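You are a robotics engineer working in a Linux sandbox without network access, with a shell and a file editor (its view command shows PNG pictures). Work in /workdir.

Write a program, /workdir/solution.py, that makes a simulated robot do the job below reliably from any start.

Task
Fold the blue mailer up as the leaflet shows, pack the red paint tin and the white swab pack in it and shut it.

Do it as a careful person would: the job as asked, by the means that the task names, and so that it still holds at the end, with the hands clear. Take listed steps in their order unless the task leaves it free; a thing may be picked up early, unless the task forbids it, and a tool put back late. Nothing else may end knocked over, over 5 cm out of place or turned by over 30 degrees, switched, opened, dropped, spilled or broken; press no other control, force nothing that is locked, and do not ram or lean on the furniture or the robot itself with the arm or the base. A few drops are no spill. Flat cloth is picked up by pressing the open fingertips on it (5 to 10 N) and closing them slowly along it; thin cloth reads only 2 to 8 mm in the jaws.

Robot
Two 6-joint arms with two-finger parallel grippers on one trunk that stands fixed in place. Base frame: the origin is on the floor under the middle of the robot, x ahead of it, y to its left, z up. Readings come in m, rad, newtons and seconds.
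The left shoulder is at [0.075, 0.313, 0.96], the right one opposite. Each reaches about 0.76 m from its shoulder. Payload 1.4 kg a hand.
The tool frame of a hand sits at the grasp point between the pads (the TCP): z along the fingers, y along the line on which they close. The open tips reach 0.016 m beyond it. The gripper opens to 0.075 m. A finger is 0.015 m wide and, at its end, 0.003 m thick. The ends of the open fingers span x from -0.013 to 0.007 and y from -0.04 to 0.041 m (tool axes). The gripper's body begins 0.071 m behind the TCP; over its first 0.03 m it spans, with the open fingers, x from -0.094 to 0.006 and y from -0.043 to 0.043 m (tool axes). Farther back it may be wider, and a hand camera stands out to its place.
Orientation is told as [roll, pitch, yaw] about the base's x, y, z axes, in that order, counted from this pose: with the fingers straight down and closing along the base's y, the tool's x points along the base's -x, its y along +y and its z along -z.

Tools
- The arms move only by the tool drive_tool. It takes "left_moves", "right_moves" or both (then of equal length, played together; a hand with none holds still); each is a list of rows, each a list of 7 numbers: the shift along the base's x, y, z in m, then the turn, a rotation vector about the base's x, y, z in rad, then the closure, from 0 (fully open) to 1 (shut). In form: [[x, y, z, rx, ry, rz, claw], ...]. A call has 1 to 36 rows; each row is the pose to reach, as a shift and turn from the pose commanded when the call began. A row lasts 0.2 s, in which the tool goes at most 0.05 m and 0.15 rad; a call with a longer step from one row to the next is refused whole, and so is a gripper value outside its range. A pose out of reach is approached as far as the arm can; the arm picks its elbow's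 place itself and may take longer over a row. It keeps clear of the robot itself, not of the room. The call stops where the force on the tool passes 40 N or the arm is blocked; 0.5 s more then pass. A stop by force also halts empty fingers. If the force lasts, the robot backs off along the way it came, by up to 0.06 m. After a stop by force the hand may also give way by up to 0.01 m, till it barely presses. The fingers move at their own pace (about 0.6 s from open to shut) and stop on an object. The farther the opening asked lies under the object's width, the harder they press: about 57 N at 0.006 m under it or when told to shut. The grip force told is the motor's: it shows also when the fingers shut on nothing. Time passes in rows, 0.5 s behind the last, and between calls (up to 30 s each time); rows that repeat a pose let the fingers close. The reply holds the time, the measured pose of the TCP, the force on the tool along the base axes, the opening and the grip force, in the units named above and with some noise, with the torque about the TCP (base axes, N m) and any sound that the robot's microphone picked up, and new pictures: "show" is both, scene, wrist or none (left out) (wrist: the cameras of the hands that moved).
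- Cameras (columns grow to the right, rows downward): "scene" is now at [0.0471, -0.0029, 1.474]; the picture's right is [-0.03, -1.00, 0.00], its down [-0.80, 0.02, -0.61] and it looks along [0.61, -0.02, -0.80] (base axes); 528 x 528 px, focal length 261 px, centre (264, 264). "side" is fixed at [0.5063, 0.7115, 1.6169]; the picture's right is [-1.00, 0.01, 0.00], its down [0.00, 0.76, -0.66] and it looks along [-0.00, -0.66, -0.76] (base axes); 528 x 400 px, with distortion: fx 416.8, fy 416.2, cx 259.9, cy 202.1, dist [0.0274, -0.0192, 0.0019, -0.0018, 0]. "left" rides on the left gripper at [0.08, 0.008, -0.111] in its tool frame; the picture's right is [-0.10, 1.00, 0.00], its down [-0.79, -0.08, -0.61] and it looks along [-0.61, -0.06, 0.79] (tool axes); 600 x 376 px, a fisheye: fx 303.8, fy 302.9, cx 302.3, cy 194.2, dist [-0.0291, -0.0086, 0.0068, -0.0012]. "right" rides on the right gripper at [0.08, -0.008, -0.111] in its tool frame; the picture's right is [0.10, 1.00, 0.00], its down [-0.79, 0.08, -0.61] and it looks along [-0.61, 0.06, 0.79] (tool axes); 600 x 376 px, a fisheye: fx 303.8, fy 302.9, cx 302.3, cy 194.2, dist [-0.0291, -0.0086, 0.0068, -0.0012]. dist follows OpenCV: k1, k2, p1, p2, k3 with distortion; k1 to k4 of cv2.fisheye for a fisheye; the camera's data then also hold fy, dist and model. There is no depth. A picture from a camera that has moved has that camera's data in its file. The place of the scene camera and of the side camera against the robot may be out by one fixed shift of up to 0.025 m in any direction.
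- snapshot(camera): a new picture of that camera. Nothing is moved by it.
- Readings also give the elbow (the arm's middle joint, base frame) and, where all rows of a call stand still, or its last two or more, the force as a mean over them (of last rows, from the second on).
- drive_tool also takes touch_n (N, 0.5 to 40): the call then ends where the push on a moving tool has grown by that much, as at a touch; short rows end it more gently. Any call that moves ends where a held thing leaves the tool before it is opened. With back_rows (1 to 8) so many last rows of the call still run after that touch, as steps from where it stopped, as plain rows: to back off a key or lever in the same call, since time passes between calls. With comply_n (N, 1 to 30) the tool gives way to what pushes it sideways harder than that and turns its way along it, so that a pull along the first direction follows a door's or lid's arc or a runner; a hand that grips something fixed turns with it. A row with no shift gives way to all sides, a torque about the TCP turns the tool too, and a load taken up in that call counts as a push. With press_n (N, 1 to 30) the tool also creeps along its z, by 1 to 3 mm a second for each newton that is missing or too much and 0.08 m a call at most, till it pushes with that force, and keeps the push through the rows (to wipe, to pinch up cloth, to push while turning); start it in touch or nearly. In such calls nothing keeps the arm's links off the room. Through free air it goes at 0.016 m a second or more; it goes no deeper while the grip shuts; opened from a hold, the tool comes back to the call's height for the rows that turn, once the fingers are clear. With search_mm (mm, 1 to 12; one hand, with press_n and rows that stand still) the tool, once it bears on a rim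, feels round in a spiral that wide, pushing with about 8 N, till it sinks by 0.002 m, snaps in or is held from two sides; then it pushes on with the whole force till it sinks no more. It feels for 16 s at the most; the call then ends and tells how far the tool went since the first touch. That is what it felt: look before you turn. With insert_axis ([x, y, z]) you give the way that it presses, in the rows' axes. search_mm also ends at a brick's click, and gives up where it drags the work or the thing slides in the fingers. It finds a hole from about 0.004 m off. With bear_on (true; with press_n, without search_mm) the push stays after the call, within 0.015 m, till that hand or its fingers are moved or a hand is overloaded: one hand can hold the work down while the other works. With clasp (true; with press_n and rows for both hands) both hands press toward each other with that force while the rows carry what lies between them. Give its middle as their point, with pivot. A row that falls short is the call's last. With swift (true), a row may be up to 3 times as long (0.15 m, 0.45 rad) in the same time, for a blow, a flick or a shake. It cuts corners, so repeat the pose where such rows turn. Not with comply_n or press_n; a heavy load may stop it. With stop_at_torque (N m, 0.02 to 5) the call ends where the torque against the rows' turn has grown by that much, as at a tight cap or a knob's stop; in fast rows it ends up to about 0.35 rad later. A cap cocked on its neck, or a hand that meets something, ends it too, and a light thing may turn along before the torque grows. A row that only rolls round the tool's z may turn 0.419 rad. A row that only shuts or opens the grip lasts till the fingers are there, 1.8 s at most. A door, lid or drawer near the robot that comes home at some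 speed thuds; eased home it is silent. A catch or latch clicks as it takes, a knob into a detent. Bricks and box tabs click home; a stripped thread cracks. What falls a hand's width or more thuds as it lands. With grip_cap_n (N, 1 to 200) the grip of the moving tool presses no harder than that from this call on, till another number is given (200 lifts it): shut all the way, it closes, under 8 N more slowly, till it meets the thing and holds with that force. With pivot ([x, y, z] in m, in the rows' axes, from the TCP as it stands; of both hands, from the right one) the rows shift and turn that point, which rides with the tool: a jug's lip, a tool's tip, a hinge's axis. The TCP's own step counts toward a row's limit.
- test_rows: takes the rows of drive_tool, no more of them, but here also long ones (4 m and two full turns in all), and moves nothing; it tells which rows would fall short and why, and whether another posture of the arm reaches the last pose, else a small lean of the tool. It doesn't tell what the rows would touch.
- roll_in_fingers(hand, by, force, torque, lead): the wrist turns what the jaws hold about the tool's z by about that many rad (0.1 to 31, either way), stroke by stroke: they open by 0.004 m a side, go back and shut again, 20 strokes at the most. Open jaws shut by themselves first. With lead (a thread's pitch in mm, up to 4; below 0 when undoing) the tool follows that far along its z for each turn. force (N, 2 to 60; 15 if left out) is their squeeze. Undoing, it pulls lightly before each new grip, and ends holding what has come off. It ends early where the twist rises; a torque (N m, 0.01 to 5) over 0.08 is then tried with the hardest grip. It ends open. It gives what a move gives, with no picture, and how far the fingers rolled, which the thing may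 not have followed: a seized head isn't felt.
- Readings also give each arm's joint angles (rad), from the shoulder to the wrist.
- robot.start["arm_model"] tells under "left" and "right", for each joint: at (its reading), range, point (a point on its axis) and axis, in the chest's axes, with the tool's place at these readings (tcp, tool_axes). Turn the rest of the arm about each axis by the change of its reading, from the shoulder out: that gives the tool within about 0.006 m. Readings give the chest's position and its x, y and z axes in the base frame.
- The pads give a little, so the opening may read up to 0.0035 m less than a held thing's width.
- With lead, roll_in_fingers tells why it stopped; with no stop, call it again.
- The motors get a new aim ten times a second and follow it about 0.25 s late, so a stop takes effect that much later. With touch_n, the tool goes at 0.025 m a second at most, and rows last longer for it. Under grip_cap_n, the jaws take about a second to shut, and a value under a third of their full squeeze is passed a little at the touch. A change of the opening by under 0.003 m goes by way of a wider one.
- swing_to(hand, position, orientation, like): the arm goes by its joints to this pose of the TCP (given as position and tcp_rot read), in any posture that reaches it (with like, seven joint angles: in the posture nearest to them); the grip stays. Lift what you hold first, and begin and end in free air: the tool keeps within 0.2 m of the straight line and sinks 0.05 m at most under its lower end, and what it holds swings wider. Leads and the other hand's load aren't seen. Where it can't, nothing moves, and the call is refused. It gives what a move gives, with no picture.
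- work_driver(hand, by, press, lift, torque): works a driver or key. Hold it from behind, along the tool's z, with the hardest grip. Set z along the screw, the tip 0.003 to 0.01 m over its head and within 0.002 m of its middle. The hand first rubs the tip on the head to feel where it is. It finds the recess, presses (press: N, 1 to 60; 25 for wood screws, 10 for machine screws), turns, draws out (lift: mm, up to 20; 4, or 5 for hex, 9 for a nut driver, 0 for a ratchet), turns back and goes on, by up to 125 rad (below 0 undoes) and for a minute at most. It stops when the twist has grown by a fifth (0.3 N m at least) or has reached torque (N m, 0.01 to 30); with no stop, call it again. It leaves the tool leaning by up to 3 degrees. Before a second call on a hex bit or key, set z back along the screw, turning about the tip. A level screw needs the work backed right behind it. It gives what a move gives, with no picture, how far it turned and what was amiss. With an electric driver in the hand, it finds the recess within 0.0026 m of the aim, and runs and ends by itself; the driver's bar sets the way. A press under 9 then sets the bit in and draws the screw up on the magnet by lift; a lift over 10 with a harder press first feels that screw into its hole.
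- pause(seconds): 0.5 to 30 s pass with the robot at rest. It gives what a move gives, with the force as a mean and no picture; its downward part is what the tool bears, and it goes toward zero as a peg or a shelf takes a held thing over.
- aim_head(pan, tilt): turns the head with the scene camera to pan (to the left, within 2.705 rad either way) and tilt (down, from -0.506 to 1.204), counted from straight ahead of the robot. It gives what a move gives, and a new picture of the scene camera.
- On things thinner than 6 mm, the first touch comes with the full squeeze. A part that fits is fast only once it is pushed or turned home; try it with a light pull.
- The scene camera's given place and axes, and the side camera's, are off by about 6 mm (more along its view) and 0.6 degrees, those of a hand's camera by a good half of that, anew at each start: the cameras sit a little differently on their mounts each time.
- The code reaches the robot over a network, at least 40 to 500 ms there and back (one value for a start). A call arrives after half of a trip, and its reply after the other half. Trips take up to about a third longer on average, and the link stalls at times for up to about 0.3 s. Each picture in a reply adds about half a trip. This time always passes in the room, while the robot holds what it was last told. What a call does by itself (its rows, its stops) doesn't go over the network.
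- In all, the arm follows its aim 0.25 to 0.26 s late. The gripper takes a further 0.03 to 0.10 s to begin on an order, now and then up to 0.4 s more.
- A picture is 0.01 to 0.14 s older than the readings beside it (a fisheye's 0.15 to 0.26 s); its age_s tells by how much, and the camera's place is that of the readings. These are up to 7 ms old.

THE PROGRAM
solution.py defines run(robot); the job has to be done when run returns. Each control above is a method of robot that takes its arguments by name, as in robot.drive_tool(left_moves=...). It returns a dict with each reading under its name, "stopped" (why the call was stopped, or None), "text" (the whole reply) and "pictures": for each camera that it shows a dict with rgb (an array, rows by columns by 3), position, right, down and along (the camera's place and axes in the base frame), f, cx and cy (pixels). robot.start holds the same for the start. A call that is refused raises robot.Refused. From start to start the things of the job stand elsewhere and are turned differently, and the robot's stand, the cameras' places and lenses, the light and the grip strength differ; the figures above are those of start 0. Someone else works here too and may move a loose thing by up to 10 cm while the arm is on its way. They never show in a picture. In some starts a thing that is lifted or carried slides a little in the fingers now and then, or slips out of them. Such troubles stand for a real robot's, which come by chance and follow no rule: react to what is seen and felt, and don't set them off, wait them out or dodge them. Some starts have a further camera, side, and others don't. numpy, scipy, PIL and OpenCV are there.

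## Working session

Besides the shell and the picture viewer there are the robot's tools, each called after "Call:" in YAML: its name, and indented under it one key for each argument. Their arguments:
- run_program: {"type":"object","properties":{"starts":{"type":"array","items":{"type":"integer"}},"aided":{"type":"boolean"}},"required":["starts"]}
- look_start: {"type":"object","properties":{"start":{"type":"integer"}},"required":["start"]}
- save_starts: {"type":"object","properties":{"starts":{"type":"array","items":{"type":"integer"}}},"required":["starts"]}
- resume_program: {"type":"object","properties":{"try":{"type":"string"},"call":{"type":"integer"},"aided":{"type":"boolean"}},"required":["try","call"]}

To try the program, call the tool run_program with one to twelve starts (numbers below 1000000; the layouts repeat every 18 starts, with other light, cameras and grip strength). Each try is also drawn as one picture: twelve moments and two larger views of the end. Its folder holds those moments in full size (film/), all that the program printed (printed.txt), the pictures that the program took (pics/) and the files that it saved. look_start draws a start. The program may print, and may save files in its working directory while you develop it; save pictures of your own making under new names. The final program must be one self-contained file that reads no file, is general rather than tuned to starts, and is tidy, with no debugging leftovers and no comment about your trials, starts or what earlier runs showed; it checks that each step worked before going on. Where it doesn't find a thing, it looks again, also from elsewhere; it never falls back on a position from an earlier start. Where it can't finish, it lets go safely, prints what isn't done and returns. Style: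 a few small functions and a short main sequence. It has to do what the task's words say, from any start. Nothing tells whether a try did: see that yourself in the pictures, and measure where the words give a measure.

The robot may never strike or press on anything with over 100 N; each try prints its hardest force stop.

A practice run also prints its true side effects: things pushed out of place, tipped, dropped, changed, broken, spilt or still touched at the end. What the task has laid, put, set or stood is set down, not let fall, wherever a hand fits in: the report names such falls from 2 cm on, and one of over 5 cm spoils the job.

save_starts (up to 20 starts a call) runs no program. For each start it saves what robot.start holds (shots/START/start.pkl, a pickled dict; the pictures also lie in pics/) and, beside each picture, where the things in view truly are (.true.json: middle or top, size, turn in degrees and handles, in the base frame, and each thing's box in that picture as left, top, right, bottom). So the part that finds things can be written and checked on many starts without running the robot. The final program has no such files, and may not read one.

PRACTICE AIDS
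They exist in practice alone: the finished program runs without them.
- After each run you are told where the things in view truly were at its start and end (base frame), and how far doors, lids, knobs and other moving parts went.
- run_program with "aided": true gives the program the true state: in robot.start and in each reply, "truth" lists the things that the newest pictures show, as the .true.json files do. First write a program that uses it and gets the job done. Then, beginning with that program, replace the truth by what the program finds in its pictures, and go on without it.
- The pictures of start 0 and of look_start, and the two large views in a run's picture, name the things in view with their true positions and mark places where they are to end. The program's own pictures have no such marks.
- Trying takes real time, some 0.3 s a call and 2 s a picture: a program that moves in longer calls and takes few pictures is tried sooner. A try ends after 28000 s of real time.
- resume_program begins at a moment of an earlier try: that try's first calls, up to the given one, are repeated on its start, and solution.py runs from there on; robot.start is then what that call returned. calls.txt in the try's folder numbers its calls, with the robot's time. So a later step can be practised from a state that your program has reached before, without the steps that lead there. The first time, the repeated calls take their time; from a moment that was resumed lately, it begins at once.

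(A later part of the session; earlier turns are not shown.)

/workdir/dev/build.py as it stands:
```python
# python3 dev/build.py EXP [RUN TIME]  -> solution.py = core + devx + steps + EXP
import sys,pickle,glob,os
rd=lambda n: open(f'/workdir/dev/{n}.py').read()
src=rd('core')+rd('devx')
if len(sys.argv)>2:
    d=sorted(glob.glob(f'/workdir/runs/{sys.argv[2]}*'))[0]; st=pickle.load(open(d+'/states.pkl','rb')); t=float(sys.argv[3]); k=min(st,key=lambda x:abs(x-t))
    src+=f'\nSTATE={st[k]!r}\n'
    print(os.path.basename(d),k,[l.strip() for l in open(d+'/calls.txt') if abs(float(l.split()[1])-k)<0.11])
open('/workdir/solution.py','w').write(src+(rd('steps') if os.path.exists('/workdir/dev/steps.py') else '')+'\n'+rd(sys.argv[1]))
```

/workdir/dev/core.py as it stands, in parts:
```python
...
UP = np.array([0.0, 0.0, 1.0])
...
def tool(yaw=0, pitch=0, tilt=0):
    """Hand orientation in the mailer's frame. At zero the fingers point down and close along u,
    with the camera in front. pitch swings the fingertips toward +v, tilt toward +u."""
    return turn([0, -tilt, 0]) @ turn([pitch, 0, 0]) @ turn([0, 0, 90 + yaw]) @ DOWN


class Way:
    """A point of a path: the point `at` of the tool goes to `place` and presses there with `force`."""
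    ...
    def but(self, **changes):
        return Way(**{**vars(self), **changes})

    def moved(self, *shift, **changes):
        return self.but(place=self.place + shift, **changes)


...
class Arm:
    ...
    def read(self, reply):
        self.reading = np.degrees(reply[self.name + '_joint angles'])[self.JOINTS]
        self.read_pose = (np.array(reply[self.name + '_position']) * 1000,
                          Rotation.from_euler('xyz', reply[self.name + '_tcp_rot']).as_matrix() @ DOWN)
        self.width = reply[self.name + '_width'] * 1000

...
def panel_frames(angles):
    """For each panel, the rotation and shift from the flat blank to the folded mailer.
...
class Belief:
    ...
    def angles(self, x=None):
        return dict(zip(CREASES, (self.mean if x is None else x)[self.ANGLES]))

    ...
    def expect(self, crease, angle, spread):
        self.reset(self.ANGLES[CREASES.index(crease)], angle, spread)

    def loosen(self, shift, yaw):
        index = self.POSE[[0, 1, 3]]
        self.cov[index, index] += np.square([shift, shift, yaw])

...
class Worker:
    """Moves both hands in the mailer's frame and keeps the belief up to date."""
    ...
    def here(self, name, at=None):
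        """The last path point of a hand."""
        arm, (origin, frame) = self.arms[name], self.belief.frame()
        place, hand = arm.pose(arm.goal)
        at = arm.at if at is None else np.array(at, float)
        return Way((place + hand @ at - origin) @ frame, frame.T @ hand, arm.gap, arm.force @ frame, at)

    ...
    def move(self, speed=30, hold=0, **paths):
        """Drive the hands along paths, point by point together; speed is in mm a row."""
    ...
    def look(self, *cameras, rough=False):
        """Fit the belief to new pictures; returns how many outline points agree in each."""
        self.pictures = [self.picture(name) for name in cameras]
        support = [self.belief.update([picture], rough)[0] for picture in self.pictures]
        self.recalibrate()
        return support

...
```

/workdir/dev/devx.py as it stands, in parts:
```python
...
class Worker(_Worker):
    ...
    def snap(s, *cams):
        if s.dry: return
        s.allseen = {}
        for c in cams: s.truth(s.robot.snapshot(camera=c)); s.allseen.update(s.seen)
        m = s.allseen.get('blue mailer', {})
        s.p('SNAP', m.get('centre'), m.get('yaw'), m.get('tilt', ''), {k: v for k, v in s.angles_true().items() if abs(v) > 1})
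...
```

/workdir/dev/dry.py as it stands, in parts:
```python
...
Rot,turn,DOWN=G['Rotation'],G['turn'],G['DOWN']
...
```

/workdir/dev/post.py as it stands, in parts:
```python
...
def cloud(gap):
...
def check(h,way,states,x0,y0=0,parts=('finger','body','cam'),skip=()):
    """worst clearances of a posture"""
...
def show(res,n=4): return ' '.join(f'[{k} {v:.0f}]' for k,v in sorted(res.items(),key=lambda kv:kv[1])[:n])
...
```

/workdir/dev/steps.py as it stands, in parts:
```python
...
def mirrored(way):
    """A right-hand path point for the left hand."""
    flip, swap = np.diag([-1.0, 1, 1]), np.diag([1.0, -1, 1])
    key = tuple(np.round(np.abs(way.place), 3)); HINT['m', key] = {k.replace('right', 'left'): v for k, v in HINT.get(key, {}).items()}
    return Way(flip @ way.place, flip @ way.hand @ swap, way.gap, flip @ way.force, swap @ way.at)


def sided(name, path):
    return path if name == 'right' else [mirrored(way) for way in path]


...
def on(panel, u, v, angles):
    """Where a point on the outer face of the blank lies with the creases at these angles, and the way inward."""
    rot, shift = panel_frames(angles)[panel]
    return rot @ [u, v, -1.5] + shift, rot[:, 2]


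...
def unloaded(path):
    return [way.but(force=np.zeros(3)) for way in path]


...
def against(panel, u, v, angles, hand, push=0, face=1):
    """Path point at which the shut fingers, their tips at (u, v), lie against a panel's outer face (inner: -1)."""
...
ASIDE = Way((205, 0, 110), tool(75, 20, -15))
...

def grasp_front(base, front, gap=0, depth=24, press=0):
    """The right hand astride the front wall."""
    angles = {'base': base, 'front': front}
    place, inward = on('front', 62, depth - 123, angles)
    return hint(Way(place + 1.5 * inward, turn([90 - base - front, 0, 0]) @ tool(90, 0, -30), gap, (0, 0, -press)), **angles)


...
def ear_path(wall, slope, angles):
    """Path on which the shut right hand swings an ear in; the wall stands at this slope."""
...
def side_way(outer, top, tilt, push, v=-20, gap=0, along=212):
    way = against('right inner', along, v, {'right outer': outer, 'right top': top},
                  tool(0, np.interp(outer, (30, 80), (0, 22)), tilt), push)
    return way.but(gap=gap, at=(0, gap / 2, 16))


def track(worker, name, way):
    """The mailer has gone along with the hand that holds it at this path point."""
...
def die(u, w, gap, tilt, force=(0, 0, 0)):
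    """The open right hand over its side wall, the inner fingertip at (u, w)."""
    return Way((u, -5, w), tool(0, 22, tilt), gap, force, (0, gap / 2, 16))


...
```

View /workdir/pics/a.png

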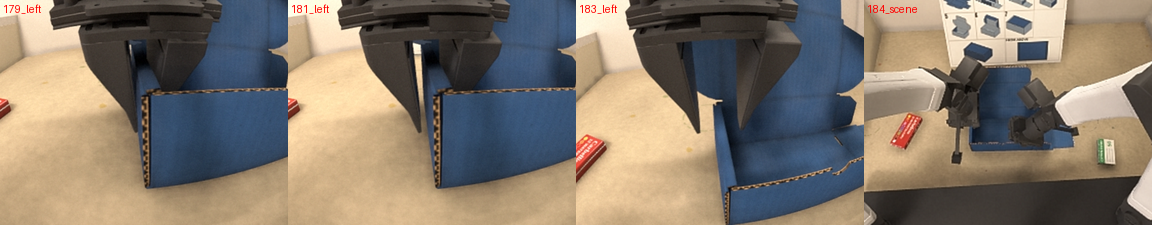

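```bash
cd /workdir; python3 - <<'E'
s=open('dev/steps.py').read()
s=s.replace("def grasp_front(base, front, gap=0, depth=24, press=0):","def grasp_front(base, front, gap=0, depth=22, press=0):").replace("@ tool(90, 0, -30), gap","@ tool(90, 0, -35), gap")
s+='''

OTHER = {'left': 'right', 'right': 'left'}


def go(worker, name, path, **options):
    """One hand follows a path that is written for the right hand."""
    worker.move(**{name: sided(name, path)}, **options)


def work(worker, name, path, **options):
    """The same, while the other hand holds the front wall against the push."""
    path, hold = sided(name, path), worker.here(OTHER[name])
    braced = [hold.but(force=-way.force * [0.7, 0.7, 0] - 4 * UP) for way in path]
    worker.move(**{name: path, OTHER[name]: braced}, **options)


def take_hold(worker, name):
    """Pinch the front wall from above; then the other hand lets go of it."""
    above = grasp_front(0, 90, 30, -25)
    go(worker, name, [above.moved(40, 0, 30), above, grasp_front(0, 90, 30)], speed=(30, 20, 12))
    go(worker, name, [grasp_front(0, 90)], hold=2)
    other = OTHER[name]
    worker.move(**{other: [worker.here(other).but(gap=30, force=np.zeros(3))]}, hold=1)
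    go(worker, other, [above, above.moved(50, 0, 40), ASIDE], speed=(12, 25, 30), hold=1)


def fold_ear(worker, name, wall):
    slope = worker.belief.angles()[wall]
    if wall == 'back':
        path = ear_path(wall, min(slope, 78), range(0, 166, 15))
        entry = [path[0].moved(70, 10, 50), path[0].moved(40, 22, 5), path[0].moved(0, 22, 0)]
        leave = [path[4].moved(70, -10, 30)]
    else:
        path = ear_path(wall, slope, range(0, 151, 15))
        entry, leave = [path[0].moved(20, -15, 60), path[0].moved(0, -10, 0)], []
    go(worker, name, unloaded(entry) + path, speed=(30, 15, 15, 10))
    worker.snap(name, 'scene')
    go(worker, name, unloaded(path[-2:3:-1] + leave + [ASIDE]), speed=15, hold=1)
    worker.belief.expect(f'{name} {wall} ear', 90, 10)


UNDER = Way((212, -42, 8), tool(0, 10, -55))
RAISE = [(30, -55, 212), (45, -50, 205), (60, -45, 200), (75, -38, 195), (88, -32, 192)]


def get_under_side(worker, name):
    """The holding hand tips the mailer back, so that a fingertip can slip under the side wall."""
    holder = OTHER[name]
    hold, (rot, shift) = worker.here(holder), panel_frames({'base': 20})['base']
    lifted = hold.but(place=rot @ (hold.place - 1.5 * UP) + shift, force=np.zeros(3), hand=turn([-8, 0, 0]) @ hold.hand)
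    go(worker, name, [UNDER.moved(45, -10, 40)])
    worker.move(speed=(12, 20, 12), **{holder: [lifted], name: sided(name, [UNDER.moved(45, -10, 30), UNDER.moved(35, -5, 0), UNDER])})
    worker.snap(name, 'scene')
    worker.move(speed=8, **{holder: [hold], name: sided(name, [side_way(20, 0, -55, 2, v=-30)])})
    track(worker, holder, hold)


def raise_path():
    return [side_way(angle, 0, tilt, 1.5, along=along) for angle, tilt, along in RAISE]


def roll_side(worker, name):
    """With a fingertip under the side wall: stand it up, roll its inner half over and stroke the tabs home."""
    work(worker, name, raise_path()[:-1] + [side_way(88, 0, -30, 1.5, -10, 66, 192)], speed=12)
    worker.snap(name, 'scene')
    work(worker, name, [side_way(91, top, top / 7 - 29, 4, 0, 66, 192) for top in (10, 30, 50, 70, 85, 100)]
         + [die(58, 56, 56, -10, (0, 0, -3)), die(62, 46, 44, -3, (2, 0, -2))], speed=6)
    worker.snap(name, 'scene')
    work(worker, name, [die(72, 42, 29, 0, (1, 0, -1)), die(83, 44, 18, 0)], speed=5)
    worker.snap(name, 'scene')
    clicks = 0
    for squeeze in (9, 12, 15):
        work(worker, name, [die(94.5, 45, 0, 0)], hold=4, grip_cap_n=squeeze)
        work(worker, name, [die(94.5, 17, 0, 0, (0, 0, -8))], speed=4, hold=1)
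        clicks += worker.reply['text'].count('click')
        worker.snap(name)
        work(worker, name, [die(85, 17, 18, 0)], speed=4, hold=2)
        if clicks >= 2:
            break
        work(worker, name, [die(85, 45, 18, 0)], speed=8)
    work(worker, name, [die(80, 22, 30, 0), die(80, 90, 30, 0), ASIDE], speed=(8, 20, 30), hold=1, grip_cap_n=200)
    return clicks >= 2


def open_wing(worker, name):
    path = [against('right wing', 132, 190, {'back': 83, 'right wing': angle}, tool(60, 30, -35), face=-1) for angle in (45, 20, -15)]
    go(worker, name, [path[0].moved(60, -40, 0), path[0].moved(0, -15, 0), *path, path[0], path[0].moved(60, -40, 0)], speed=(30, 20, 10))
'''
open('dev/steps.py','w').write(s)
E
cat > dev/e20.py <<'E'
def run(robot):
    w=Worker(robot); B=w.belief
    for k,a in {'back':83,'front':90,'left front ear':90,'left back ear':90,'left outer':90,'left top':82,'left inner':97,'right wing':27}.items(): B.expect(k,a,1)
    if w.dry: w.move(left=sided('left',[die(80,90,30,0)]), right=[grasp_front(0,91)])
    go(w,'left',[ASIDE],hold=1); B.loosen(3,1); w.look('left','scene')
    take_hold(w,'left'); B.loosen(3,1); w.look('right','scene')
    open_wing(w,'right'); B.expect('right wing',10,8); w.snap('right','scene')
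    fold_ear(w,'right','back'); fold_ear(w,'right','front'); B.loosen(3,1); w.look('right','scene')
    get_under_side(w,'right')
    roll_side(w,'right')
    for k,a in {'right outer':90,'right top':82,'right inner':97}.items(): B.expect(k,a,1)
    B.loosen(3,1); w.look('right','scene')
E
python3 dev/build.py e20 051 271.8;  python3 dev/dry.py 10 c x=350 | grep -v 'right inner -'
```

```text
051_start10 271.8 ['142 271.8 s drive_tool']
time 97
leg 26 {'r': [109, 31, 29]} {'back': 78, 'right back ear': 75} [r body/right wing 3]
leg 27 {'r': [99, 28, 30]} {'back': 78, 'right back ear': 90} [r finger/right wing -9] [r body/right wing -3]
leg 28 {'r': [93, 27, 30]} {'back': 78, 'right back ear': 105} [r finger/right wing -13] [r body/right wing 0]
leg 29 {'r': [84, 29, 29]} {'back': 78, 'right back ear': 120} [r body/right wing -3]
leg 32 {'r': [62, 48, 25]} {'back': 78, 'right back ear': 165} [hands 43]
leg 36 {'r': [93, 27, 30]} {'back': 78, 'right back ear': 105} [r body/right wing -3]
leg 37 {'r': [99, 28, 30]} {'back': 78, 'right back ear': 90} [r finger/right wing -13] [r body/right wing 0]
leg 38 {'r': [109, 31, 29]} {'back': 78, 'right back ear': 75} [r finger/right wing -5] [r body/right wing -3]
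leg 62 {'r': [257, -52, 48]} {} [r plate 11]
leg 63 {'l': [-62, -38, 81], 'r': [257, -52, 38]} {} [r plate 11]
leg 64 {'r': [247, -47, 8]} {} [r plate 13]
leg 78 {'r': [58, -5, 56], 'l': [-62, -59, 43]} {} [r tip/right outer -4] [r tip/right top -4]
leg 82 {'r': [94, -5, 45], 'l': [-62, -59, 43]} {} [r tip/right front ear -6]
leg 83 {'r': [94, -5, 17], 'l': [-62, -59, 43]} {} [r tip/right front ear -8] [r finger/right front ear -13] [r finger/right back ear -9]
leg 84 {'r': [85, -5, 17], 'l': [-62, -59, 43]} {} [r tip/right front ear -12] [r finger/right front ear -9] [r finger/right back ear -9]
leg 85 {'r': [85, -5, 45], 'l': [-62, -59, 43]} {} [r tip/right front ear -12] [r finger/right front ear -10]
leg 86 {'r': [94, -5, 45], 'l': [-62, -59, 43]} {} [r tip/right front ear -6]
leg 87 {'r': [94, -5, 17], 'l': [-62, -59, 43]} {} [r tip/right front ear -8] [r finger/right front ear -13] [r finger/right back ear -9]
leg 88 {'r': [85, -5, 17], 'l': [-62, -59, 43]} {} [r tip/right front ear -12] [r finger/right front ear -9] [r finger/right back ear -9]
leg 89 {'r': [85, -5, 45], 'l': [-62, -59, 43]} {} [r tip/right front ear -12] [r finger/right front ear -10]
leg 90 {'r': [94, -5, 45], 'l': [-62, -59, 43]} {} [r tip/right front ear -6]
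leg 91 {'r': [94, -5, 17], 'l': [-62, -59, 43]} {} [r tip/right front ear -8] [r finger/right front ear -13] [r finger/right back ear -9]
leg 92 {'r': [85, -5, 17], 'l': [-62, -59, 43]} {} [r tip/right front ear -12] [r finger/right front ear -9] [r finger/right back ear -9]
leg 93 {'r': [85, -5, 45], 'l': [-62, -59, 43]} {} [r tip/right front ear -12] [r finger/right front ear -10]
leg 94 {'r': [80, -5, 22], 'l': [-62, -59, 43]} {} [r tip/right front ear -12]
```

Call:
resume_program:
  try: "051_start10"
  call: 142
  aided: true

```text
start 10: the program ran to its end; ended at 395 s after 56 calls; force stops 0; side effects: kit box front is still touched; picture: runs/052_start10/film.png
truly, at the start (base frame, m): blue mailer middle [0.344, -0.004, 0.741], turned -76.0 degrees; red paint tin middle [0.382, 0.308, 0.749], turned 156.0 degrees; blue mailer inside top [0.348, -0.003, 0.743], turned -76.0 degrees; white swab pack middle [0.27, -0.332, 0.75], turned -10.0 degrees; blue mailer right wall top middle [0.385, -0.166, 0.741], turned to 0.0 degrees (shut 90.0, open 0.0); blue mailer right inner wall middle [0.394, -0.2, 0.741], turned to 0.0 degrees (shut 90.0, open 0.0); blue mailer right outer wall middle [0.376, -0.131, 0.741], turned to -0.0 degrees (shut 90.0, open 0.0); blue mailer right front ear middle [0.287, -0.144, 0.741], turned to -0.0 degrees (shut 90.0, open 0.0); blue mailer right back ear middle [0.461, -0.1, 0.741], turned to 0.0 degrees (shut 90.0, open 0.0); blue mailer left front ear middle [0.227, 0.091, 0.741], turned to -0.0 degrees (shut 90.0, open 0.0); blue mailer left outer wall middle [0.312, 0.123, 0.741], turned to -0.0 degrees (shut 90.0, open 0.0); blue mailer left wall top middle [0.303, 0.157, 0.741], turned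 to 0.0 degrees (shut 90.0, open 0.0); blue mailer front wall middle [0.256, -0.027, 0.741], turned to 0.0 degrees (shut 90.0, open 0.0); blue mailer left inner wall middle [0.294, 0.192, 0.741], turned to 0.0 degrees (shut 90.0, open 0.0); blue mailer left back ear middle [0.402, 0.135, 0.741], turned to 0.0 degrees (shut 90.0, open 0.0); blue mailer back wall middle [0.433, 0.018, 0.741], turned to -0.0 degrees (shut 90.0, open 0.0)
truly, at the end (base frame, m): blue mailer middle [0.378, 0.0, 0.742], turned -88.0 degrees; red paint tin middle [0.382, 0.308, 0.749], turned 156.0 degrees; blue mailer inside top [0.382, 0.0, 0.744], turned -88.0 degrees; white swab pack middle [0.27, -0.332, 0.75], turned -10.0 degrees; blue mailer left front ear middle [0.34, 0.093, 0.776], turned to 89.5 degrees (shut 90.0, open 0.0); blue mailer left wall top middle [0.375, 0.095, 0.808], turned to 80.0 degrees (shut 90.0, open 0.0); blue mailer left inner wall middle [0.375, 0.091, 0.777], turned to 99.3 degrees (shut 90.0, open 0.0); blue mailer left outer wall middle [0.375, 0.098, 0.775], turned to 89.6 degrees (shut 90.0, open 0.0); blue mailer front wall middle [0.317, -0.003, 0.774], turned to 85.3 degrees (shut 90.0, open 0.0); blue mailer right inner wall middle [0.385, -0.166, 0.791], turned to 0.5 degrees (shut 90.0, open 0.0); blue mailer right wall top middle [0.384, -0.163, 0.756], turned to 74.5 degrees (shut 90.0, open 0.0); blue mailer right lid wing middle [0.435, -0.095, 0.866], turned to 67.1 degrees (shut 90.0, open 0.0); blue mailer right front ear middle [0.346, -0.105, 0.775], turned to 71.4 degrees (shut 90.0, open 0.0); blue mailer right outer wall middle [0.383, -0.131, 0.747], turned to 9.9 degrees (shut 90.0, open 0.0); blue mailer right back ear middle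 [0.42, -0.101, 0.776], turned to 74.9 degrees (shut 90.0, open 0.0); blue mailer back wall middle [0.441, 0.002, 0.774], turned to 83.2 degrees (shut 90.0, open 0.0)
truly, parts that move: blue mailer right wall top turns from 90 (shut) to 0 (open) degrees: 0 at the start, 0 to 126.8 on the way, 74.5 at the end; blue mailer right inner wall turns from 90 (shut) to 0 (open) degrees: 0 at the start, 0 to 8.6 on the way, 0.5 at the end; blue mailer right outer wall turns from 90 (shut) to 0 (open) degrees: -0 at the start, -0 to 14.6 on the way, 9.9 at the end; blue mailer right front ear turns from 90 (shut) to 0 (open) degrees: -0 at the start, -0 to 162.5 on the way, 71.4 at the end; blue mailer right back ear turns from 90 (shut) to 0 (open) degrees: 0 at the start, -4.6 to 137.5 on the way, 74.9 at the end; blue mailer left front ear turns from 90 (shut) to 0 (open) degrees: -0 at the start, -0 to 89.6 on the way, 89.5 at the end; blue mailer left outer wall turns from 90 (shut) to 0 (open) degrees: -0 at the start, -0 to 90 on the way, 89.6 at the end; blue mailer left wall top turns from 90 (shut) to 0 (open) degrees: 0 at the start, 0 to 92.1 on the way, 80 at the end
```

```bash
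cd /workdir; cat $(ls -d runs/* | tail -1)/out.txt | grep -v ' l at.*w2.[34]' | cut -c1-230; python3 dev/mon.py last 6 0.5 right@: scene@-1
```

```text
t=275.2 l at [-204.8   -0.7  109.8] err [ 0.3 -0.6 -0.2] F [-2.3 -2.5 -0. ] w0.0 
LOOK ('left', 'scene') [95, 260] [362.5  -4.1 740.6 -90.5] true [0.356, -0.006, 0.741] -92.0 front=90/90.6 back=83/83.8 lid=2/? lfe=90/? lbe=90/? lo=89/89.6 lt=82/82.3 li=97/97.0 rbe=-6/-4.6 rw=27/26.5
t=280.7 l at [-63.6 -61.2  42. ] err [-1.5 -2.1 -1.5] F [ 1.   1.  -1.3] w30.3 
t=282.7 l at [-62.5 -58.7  42.1] err [-0.4  0.4 -1.4] F [ 1.3 -0.  -3.2] w2.6 
t=284.5 r at [ 63.  -62.5  36.3] err [ 3.6 -0.7 -5.2] F [-0.4  0.8  1.2] w30.4 
t=288.3 r at [205.4  -1.9 106.7] err [ 0.4 -2.2 -3.4] F [-0.1 -1.9 -0. ] w0.0 
LOOK ('right', 'scene') [181, 233] [364.7  -3.4 740.1 -91.1] true [0.356, -0.005, 0.741] -91.0 front=90/89.8 back=83/83.8 lid=2/0.5 lfe=90/? lbe=90/? lo=89/89.6 lt=82/82.3 li=97/97.0 rbe=-5/-4.6 rw=27/26.5
t=297.4 r at [173.5   0.  137.6] err [-0.8  0.9  1.5] F [ 1. -2. -0.] w0.0 
SNAP [0.357, -0.005, 0.741] -91.0 0 {'left top': 82.3, 'left inner': 97.0, 'left outer': 89.6, 'front': 89.4, 'left back ear': 89.5, 'right wing': 15.6, 'back': 83.6, 'right back ear': -4.6, 'left wing': 1.4}
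t=307.1 r at [99.  27.1 26.9] err [ 37.1 -21.2   1.5] F [-2.4 -3.   2.2] w0.0 MISS 23
t=310.3 r at [71.4 52.4 25.3] err [ 9.5  4.  -0. ] F [-3.9  4.4 -2. ] w0.0 
SNAP [0.364, 0.0, 0.742] -88.0 0 {'right back ear': 137.4, 'left front ear': 89.5, 'left top': 82.3, 'left inner': 97.0, 'left outer': 89.6, 'front': 88.6, 'back': 83.6, 'right wing': 145.4, 'left back ear': 89.6}
t=319.9 r at [202.7   4.9 103.8] err [-2.2  4.6 -6.4] F [-0.5 -4.  -0.5] w0.0 
t=321.5 r at [205.5   0.5 111.4] err [0.6 0.2 1.2] F [-0.5 -2.   0.2] w0.0 
t=327.0 r at [ 68.5 -37.4  19.3] err [ 1.8 -2.  -3.3] F [-1.4 -0.1  1.4] w0.0 
SNAP [0.367, -0.002, 0.742] -90.0 0 {'right front ear': 162.5, 'left top': 82.3, 'left inner': 97.0, 'left outer': 89.6, 'front': 87.4, 'right back ear': 70.2, 'left back ear': 89.9, 'back': 83.4, 'right wing': 50.4}
t=332.7 r at [204.9   1.9 111.5] err [-0.   1.6  1.4] F [0.5 0.8 1.6] w0.0 
LOOK ('right', 'scene') [76, 197] [374.6  -0.7 740.2 -90.3] true [0.367, -0.002, 0.742] -90.0 front=90/87.4 back=83/83.5 lid=2/? lfe=90/? lbe=90/? lo=89/89.6 lt=82/82.3 li=97/97.0 rfe=89/90.0 rbe=85/70.2 rw=14/50.5
t=338.6 r at [257.  -51.8  47.2] err [-0.1  0.1 -0.8] F [ 1.   0.7 -0.9] w0.0 
t=341.4 l at [-64.2 -53.   81.6] err [-5.3 -4.1 -4. ] F [1.3 2.9 0.5] w2.5 
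t=341.4 r at [213.8 -42.6   7. ] err [ 1.8 -0.8 -1. ] F [-2.4 -1.4  2.8] w0.0 
SNAP [0.365, -0.001, 0.766] -90.0 15 {'left top': 82.3, 'left outer': 89.6, 'front': 83.5, 'right front ear': 90.0, 'back': 83.5, 'right back ear': 70.2, 'left wing': 1.3, 'right wing': 50.5, 'base': 15}
t=345.2 l at [-61.4 -62.9  46.5] err [-2.4  8.3  2.9] F [ 1.2 -2.2 -2.4] w2.6 
t=345.2 r at [208. -30.  32.] err [-1.9 -0.3  4.6] F [-2.8  0.5 -0.1] w0.0 
TRACK [384.    4.  740.2 -88.9]
t=349.0 r at [104.  -13.4  95.7] err [-2.5 -3.7  0.3] F [-1.6  1.8 -1.3] w65.9 
t=349.0 l at [-58.6 -70.8  43.3] err [-2.4  8.5 -0.3] F [ 1.1  1.  -3.5] w2.6 
SNAP [0.37, 0.001, 0.741] -88.0 0 {'right inner': 7.0, 'left top': 82.3, 'left inner': 97.0, 'left outer': 89.6, 'right top': 72.5, 'front': 86.9, 'right front ear': 89.9, 'right outer': 14.3, 'right back ear': 73.1, 'right wing':
t=355.1 r at [94.9 14.5 56.9] err [33.  19.4 10.8] F [ -7.6   4.8 -10.8] w43.6 
t=355.1 l at [-59.7 -71.   42.5] err [-3.5  8.2 -1. ] F [ 0.7  0.5 -5. ] w2.6 
SNAP [0.371, 0.002, 0.742] -88.0 0 {'right inner': 7.5, 'right back ear': 73.1, 'right front ear': 89.9, 'right outer': 14.0, 'right top': 98.3, 'left top': 82.3, 'left inner': 97.0, 'left outer': 89.6, 'front': 87.0, 'right wing'
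t=358.5 r at [106.   10.2  52.9] err [23.2 15.   8.8] F [-4.6  0.4 -5.4] w19.1 
t=358.5 l at [-59.9 -70.5  43.1] err [-3.7  8.8 -0.5] F [ 2.1  0.2 -5. ] w2.6 
SNAP [0.371, 0.003, 0.741] -87.0 0 {'right inner': 8.6, 'right back ear': 68.5, 'right front ear': 89.9, 'right outer': 13.3, 'right top': 113.5, 'left top': 82.3, 'left inner': 97.1, 'left outer': 89.6, 'front': 87.0, 'right wing
t=361.9 r at [113.2   6.   54.6] err [18.8 10.8  9.5] F [-3.3  2.3 -5.3] w13.8 
t=361.9 l at [-59.9 -70.3  43.1] err [-3.6  9.1 -0.4] F [ 0.8 -0.5 -6.2] w3.1 
t=364.7 r at [115.5  10.   52.4] err [20.9 15.1 35.5] F [ -6.7  11.8 -32.1] w13.7 
t=364.7 l at [-59.6 -69.9  43.2] err [-3.3  9.5 -0.2] F [ 0.2 -1.9 -5.3] w3.1 
SNAP [0.372, 0.003, 0.742] -87.0 0 {'right inner': 7.8, 'right back ear': 68.4, 'right front ear': 89.9, 'right outer': 9.4, 'left top': 82.2, 'left inner': 97.1, 'right top': 118.3, 'left outer': 89.6, 'front': 86.3, 'right wing'
t=367.2 r at [100.9  14.1  51.2] err [16.1 18.8 34. ] F [ -6.7   8.9 -17.1] w17.6 
t=367.2 l at [-60.2 -69.8  42.5] err [-3.9  9.6 -1. ] F [ 2.   0.9 -4.5] w3.6 
t=369.0 r at [97.2  8.5 53.2] err [12.3 13.3  8. ] F [-2.7  1.7 -2.3] w18.0 
t=369.0 l at [-59.7 -69.8  42.9] err [-3.4  9.7 -0.5] F [ 1.8  0.4 -5.7] w3.7 
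t=371.1 r at [106.1   6.   55.7] err [11.8 10.7 10.6] F [-2.2  2.7 -5.6] w9.9 
t=371.1 l at [-59.7 -69.8  42.9] err [-3.3  9.8 -0.5] F [ 0.8 -0.  -4.4] w3.7 
t=373.9 r at [105.6  14.   52. ] err [11.  19.1 35.1] F [ -3.9  10.1 -32.3] w7.6 
t=373.9 l at [-59.7 -69.8  42.9] err [-3.3  9.8 -0.4] F [ 1.4 -0.4 -4.8] w3.8 
SNAP [0.375, 0.006, 0.742] -85.0 0 {'right inner': 6.8, 'right back ear': 77.6, 'right front ear': 89.8, 'right outer': 7.2, 'left top': 82.2, 'left inner': 97.1, 'left outer': 89.6, 'right top': 126.8, 'front': 85.4, 'right wing'
t=376.4 r at [91.6 19.4 53.1] err [ 6.8 24.2 36. ] F [ -4.1   7.3 -16.6] w17.7 
t=376.4 l at [-60.9 -69.3  42.4] err [-4.5 10.3 -0.9] F [ 1.8 -0.1 -4.8] w4.4 
t=378.3 r at [93.1  7.9 54.3] err [ 8.3 12.7  9.2] F [-2.4  1.6 -3.4] w18.0 
t=378.3 l at [-60.5 -69.2  42.6] err [-4.  10.5 -0.7] F [ 2.2 -0.3 -7.3] w4.4 
t=380.8 r at [91.9  1.4 57.2] err [-2.4  6.1 12.1] F [ 1.1  2.9 -3.5] w0.0 
t=380.8 l at [-58.1 -63.8  44.3] err [-1.6 15.9  1. ] F [-0.1 -1.1 -3.9] w3.4 
t=383.6 r at [84.7 17.1 50.7] err [-9.9 22.3 33.8] F [ -2.2  12.9 -27.3] w0.0 
t=383.6 l at [-55.  -60.   46.7] err [ 1.5 19.8  3.5] F [ 0.5 -1.6 -7.6] w3.8 
SNAP [0.387, 0.003, 0.744] -84.0 2 {'right front ear': 105.6, 'right back ear': 74.9, 'left top': 80.9, 'left inner': 98.4, 'left outer': 89.6, 'right outer': 10.0, 'front': 83.3, 'right wing': 87.1, 'right top': 74.6, 'left back 
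t=386.2 r at [60.2 32.4 53.5] err [-24.6  37.1  36.4] F [ -0.8   6.3 -10.3] w18.4 
t=386.2 l at [-54.4 -60.1  47. ] err [ 2.1 19.8  3.9] F [-0.2 -0.  -4.8] w3.8 
t=387.9 r at [77.9  4.5 54.1] err [-6.9  9.3  9. ] F [-0.8  3.  -1.6] w18.3 
t=387.9 l at [-55.2 -61.   46. ] err [ 1.4 18.8  2.9] F [-0.3 -3.  -2. ] w3.8 
t=392.9 r at [204.4   1.1 109.8] err [-0.5  0.8 -0.3] F [ 1.3 -1.4  0.9] w0.0 
t=392.9 l at [-56.4 -64.   44. ] err [ 0.2 15.9  0.9] F [ 0.4 -0.3 -2.3] w2.6 
LOOK ('right', 'scene') [111, 163] [385.4   0.9 740.2 -88.6] true [0.379, 0.0, 0.742] -88.0 front=90/85.3 back=83/83.2 lfe=90/89.5 lbe=90/? lo=89/89.6 lt=82/80.0 li=97/99.3 rfe=86/71.4 rbe=80/74.9 rw=15/67.1 ro=90/9.9 rt=82/74.5 r
```

View /workdir/pics/a.png

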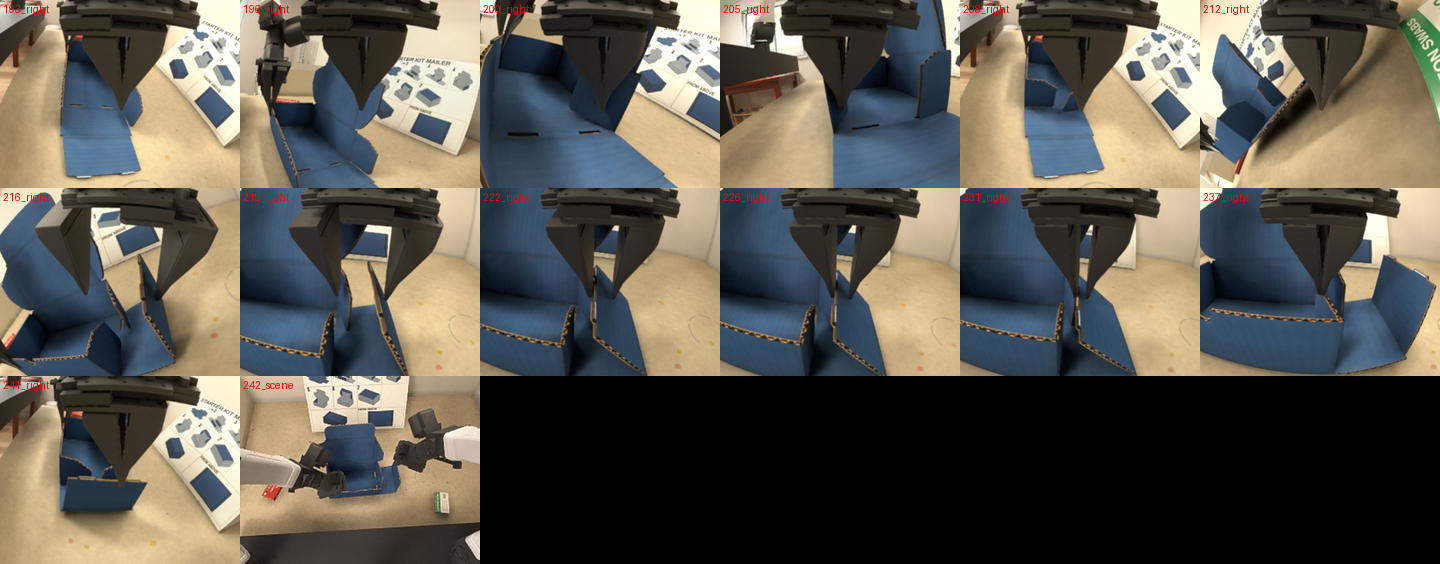

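```bash
cd /workdir
cat >> dev/post.py <<'E'
from scipy.spatial import cKDTree
def handcloud(way): return np.concatenate(list(cloud(way.gap).values()))@way.hand.T+way.place-way.hand@way.at
HOLDER=cKDTree(handcloud(mirrored(grasp_front(0,90))))
def score(ways_states,skip=(),xs=(338,362),other=HOLDER,h='right'):
    res={}
    for i,(way,sts) in enumerate(ways_states):
        for j,x0 in enumerate(xs if i in (0,len(ways_states)-1) else xs[:1]):
            for k,v in check(h,way,sts if j==0 else [],x0,skip=skip).items(): res[k]=min(v,res.get(k,99))
        if other: res['hands']=min(res.get('hands',99),other.query(handcloud(way)[::3])[0].min()-32)
    return res
def dp(steps,grid,f,maxstep,cap=14):
    G=np.array(list(itertools.product(*grid)),float); R=[[f(s,*g) for g in G] for s in steps]
    C=np.array([[np.exp(-min(cap,min(r.values()))/4) for r in row] for row in R])
    D=np.abs(G[:,None]-G[None]); T=np.where((D<=np.array(maxstep)+1e-6).all(2),D.sum(2)*0.0005,1e9)
    acc=C[0]; back=[]
    for c in C[1:]:
        M=acc[:,None]+T; back.append(M.argmin(0)); acc=M.min(0)+c
    i=acc.argmin(); idx=[i]
    for b in back[::-1]: i=b[i]; idx.append(i)
    for s,i,row in zip(steps,idx[::-1],R): print(s,G[i].astype(int).tolist(),show(row[i],3))
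E
cat > /tmp/q.py <<'E'
import sys; sys.path.insert(0,'/workdir/dev')
from post import *
def f(ang,yaw,pitch,tilt):
    H=tool(yaw,pitch,tilt); L=[]
    for sl in (62,73):
        st={'back':sl,'right back ear':ang}; way=against('right back ear',133,80,st,H)
        if ang==0: way=way.moved(0,15,0)
        L.append((way,[{'front':90,'right wing':30,**st}]))
    res=score(L,skip=('right back ear',)); p,inw=on('right back ear',133,80,st); res['off']=(22-(p-way.place)@inw)*2 if ang else 99
    return res
dp((0,30,60,90,115,140,165),((0,20,40,60),(0,10,20,30,40,50),(-62,-50,-38,-26)),f,(20,20,12))
E
time python3 /tmp/q.py
```

```text
0 [40, 10, -50] [body/right wing 14] [cam/table 14] [cam/right inner 31]
30 [40, 20, -50] [body/right wing 15] [cam/table 18] [finger/right wing 25]
60 [40, 30, -38] [finger/right wing 19] [body/right wing 19] [off 35]
90 [60, 30, -26] [off 19] [body/right wing 22] [body/right front ear 25]
115 [60, 30, -26] [body/front 22] [hands 24] [body/right front ear 25]
140 [60, 30, -26] [hands 14] [body/front 22] [cam/right front ear 22]
165 [60, 30, -26] [cam/right front ear 7] [hands 11] [body/right wing 19]
real	0m21.306s
user	0m21.132s
sys	0m0.141s
```

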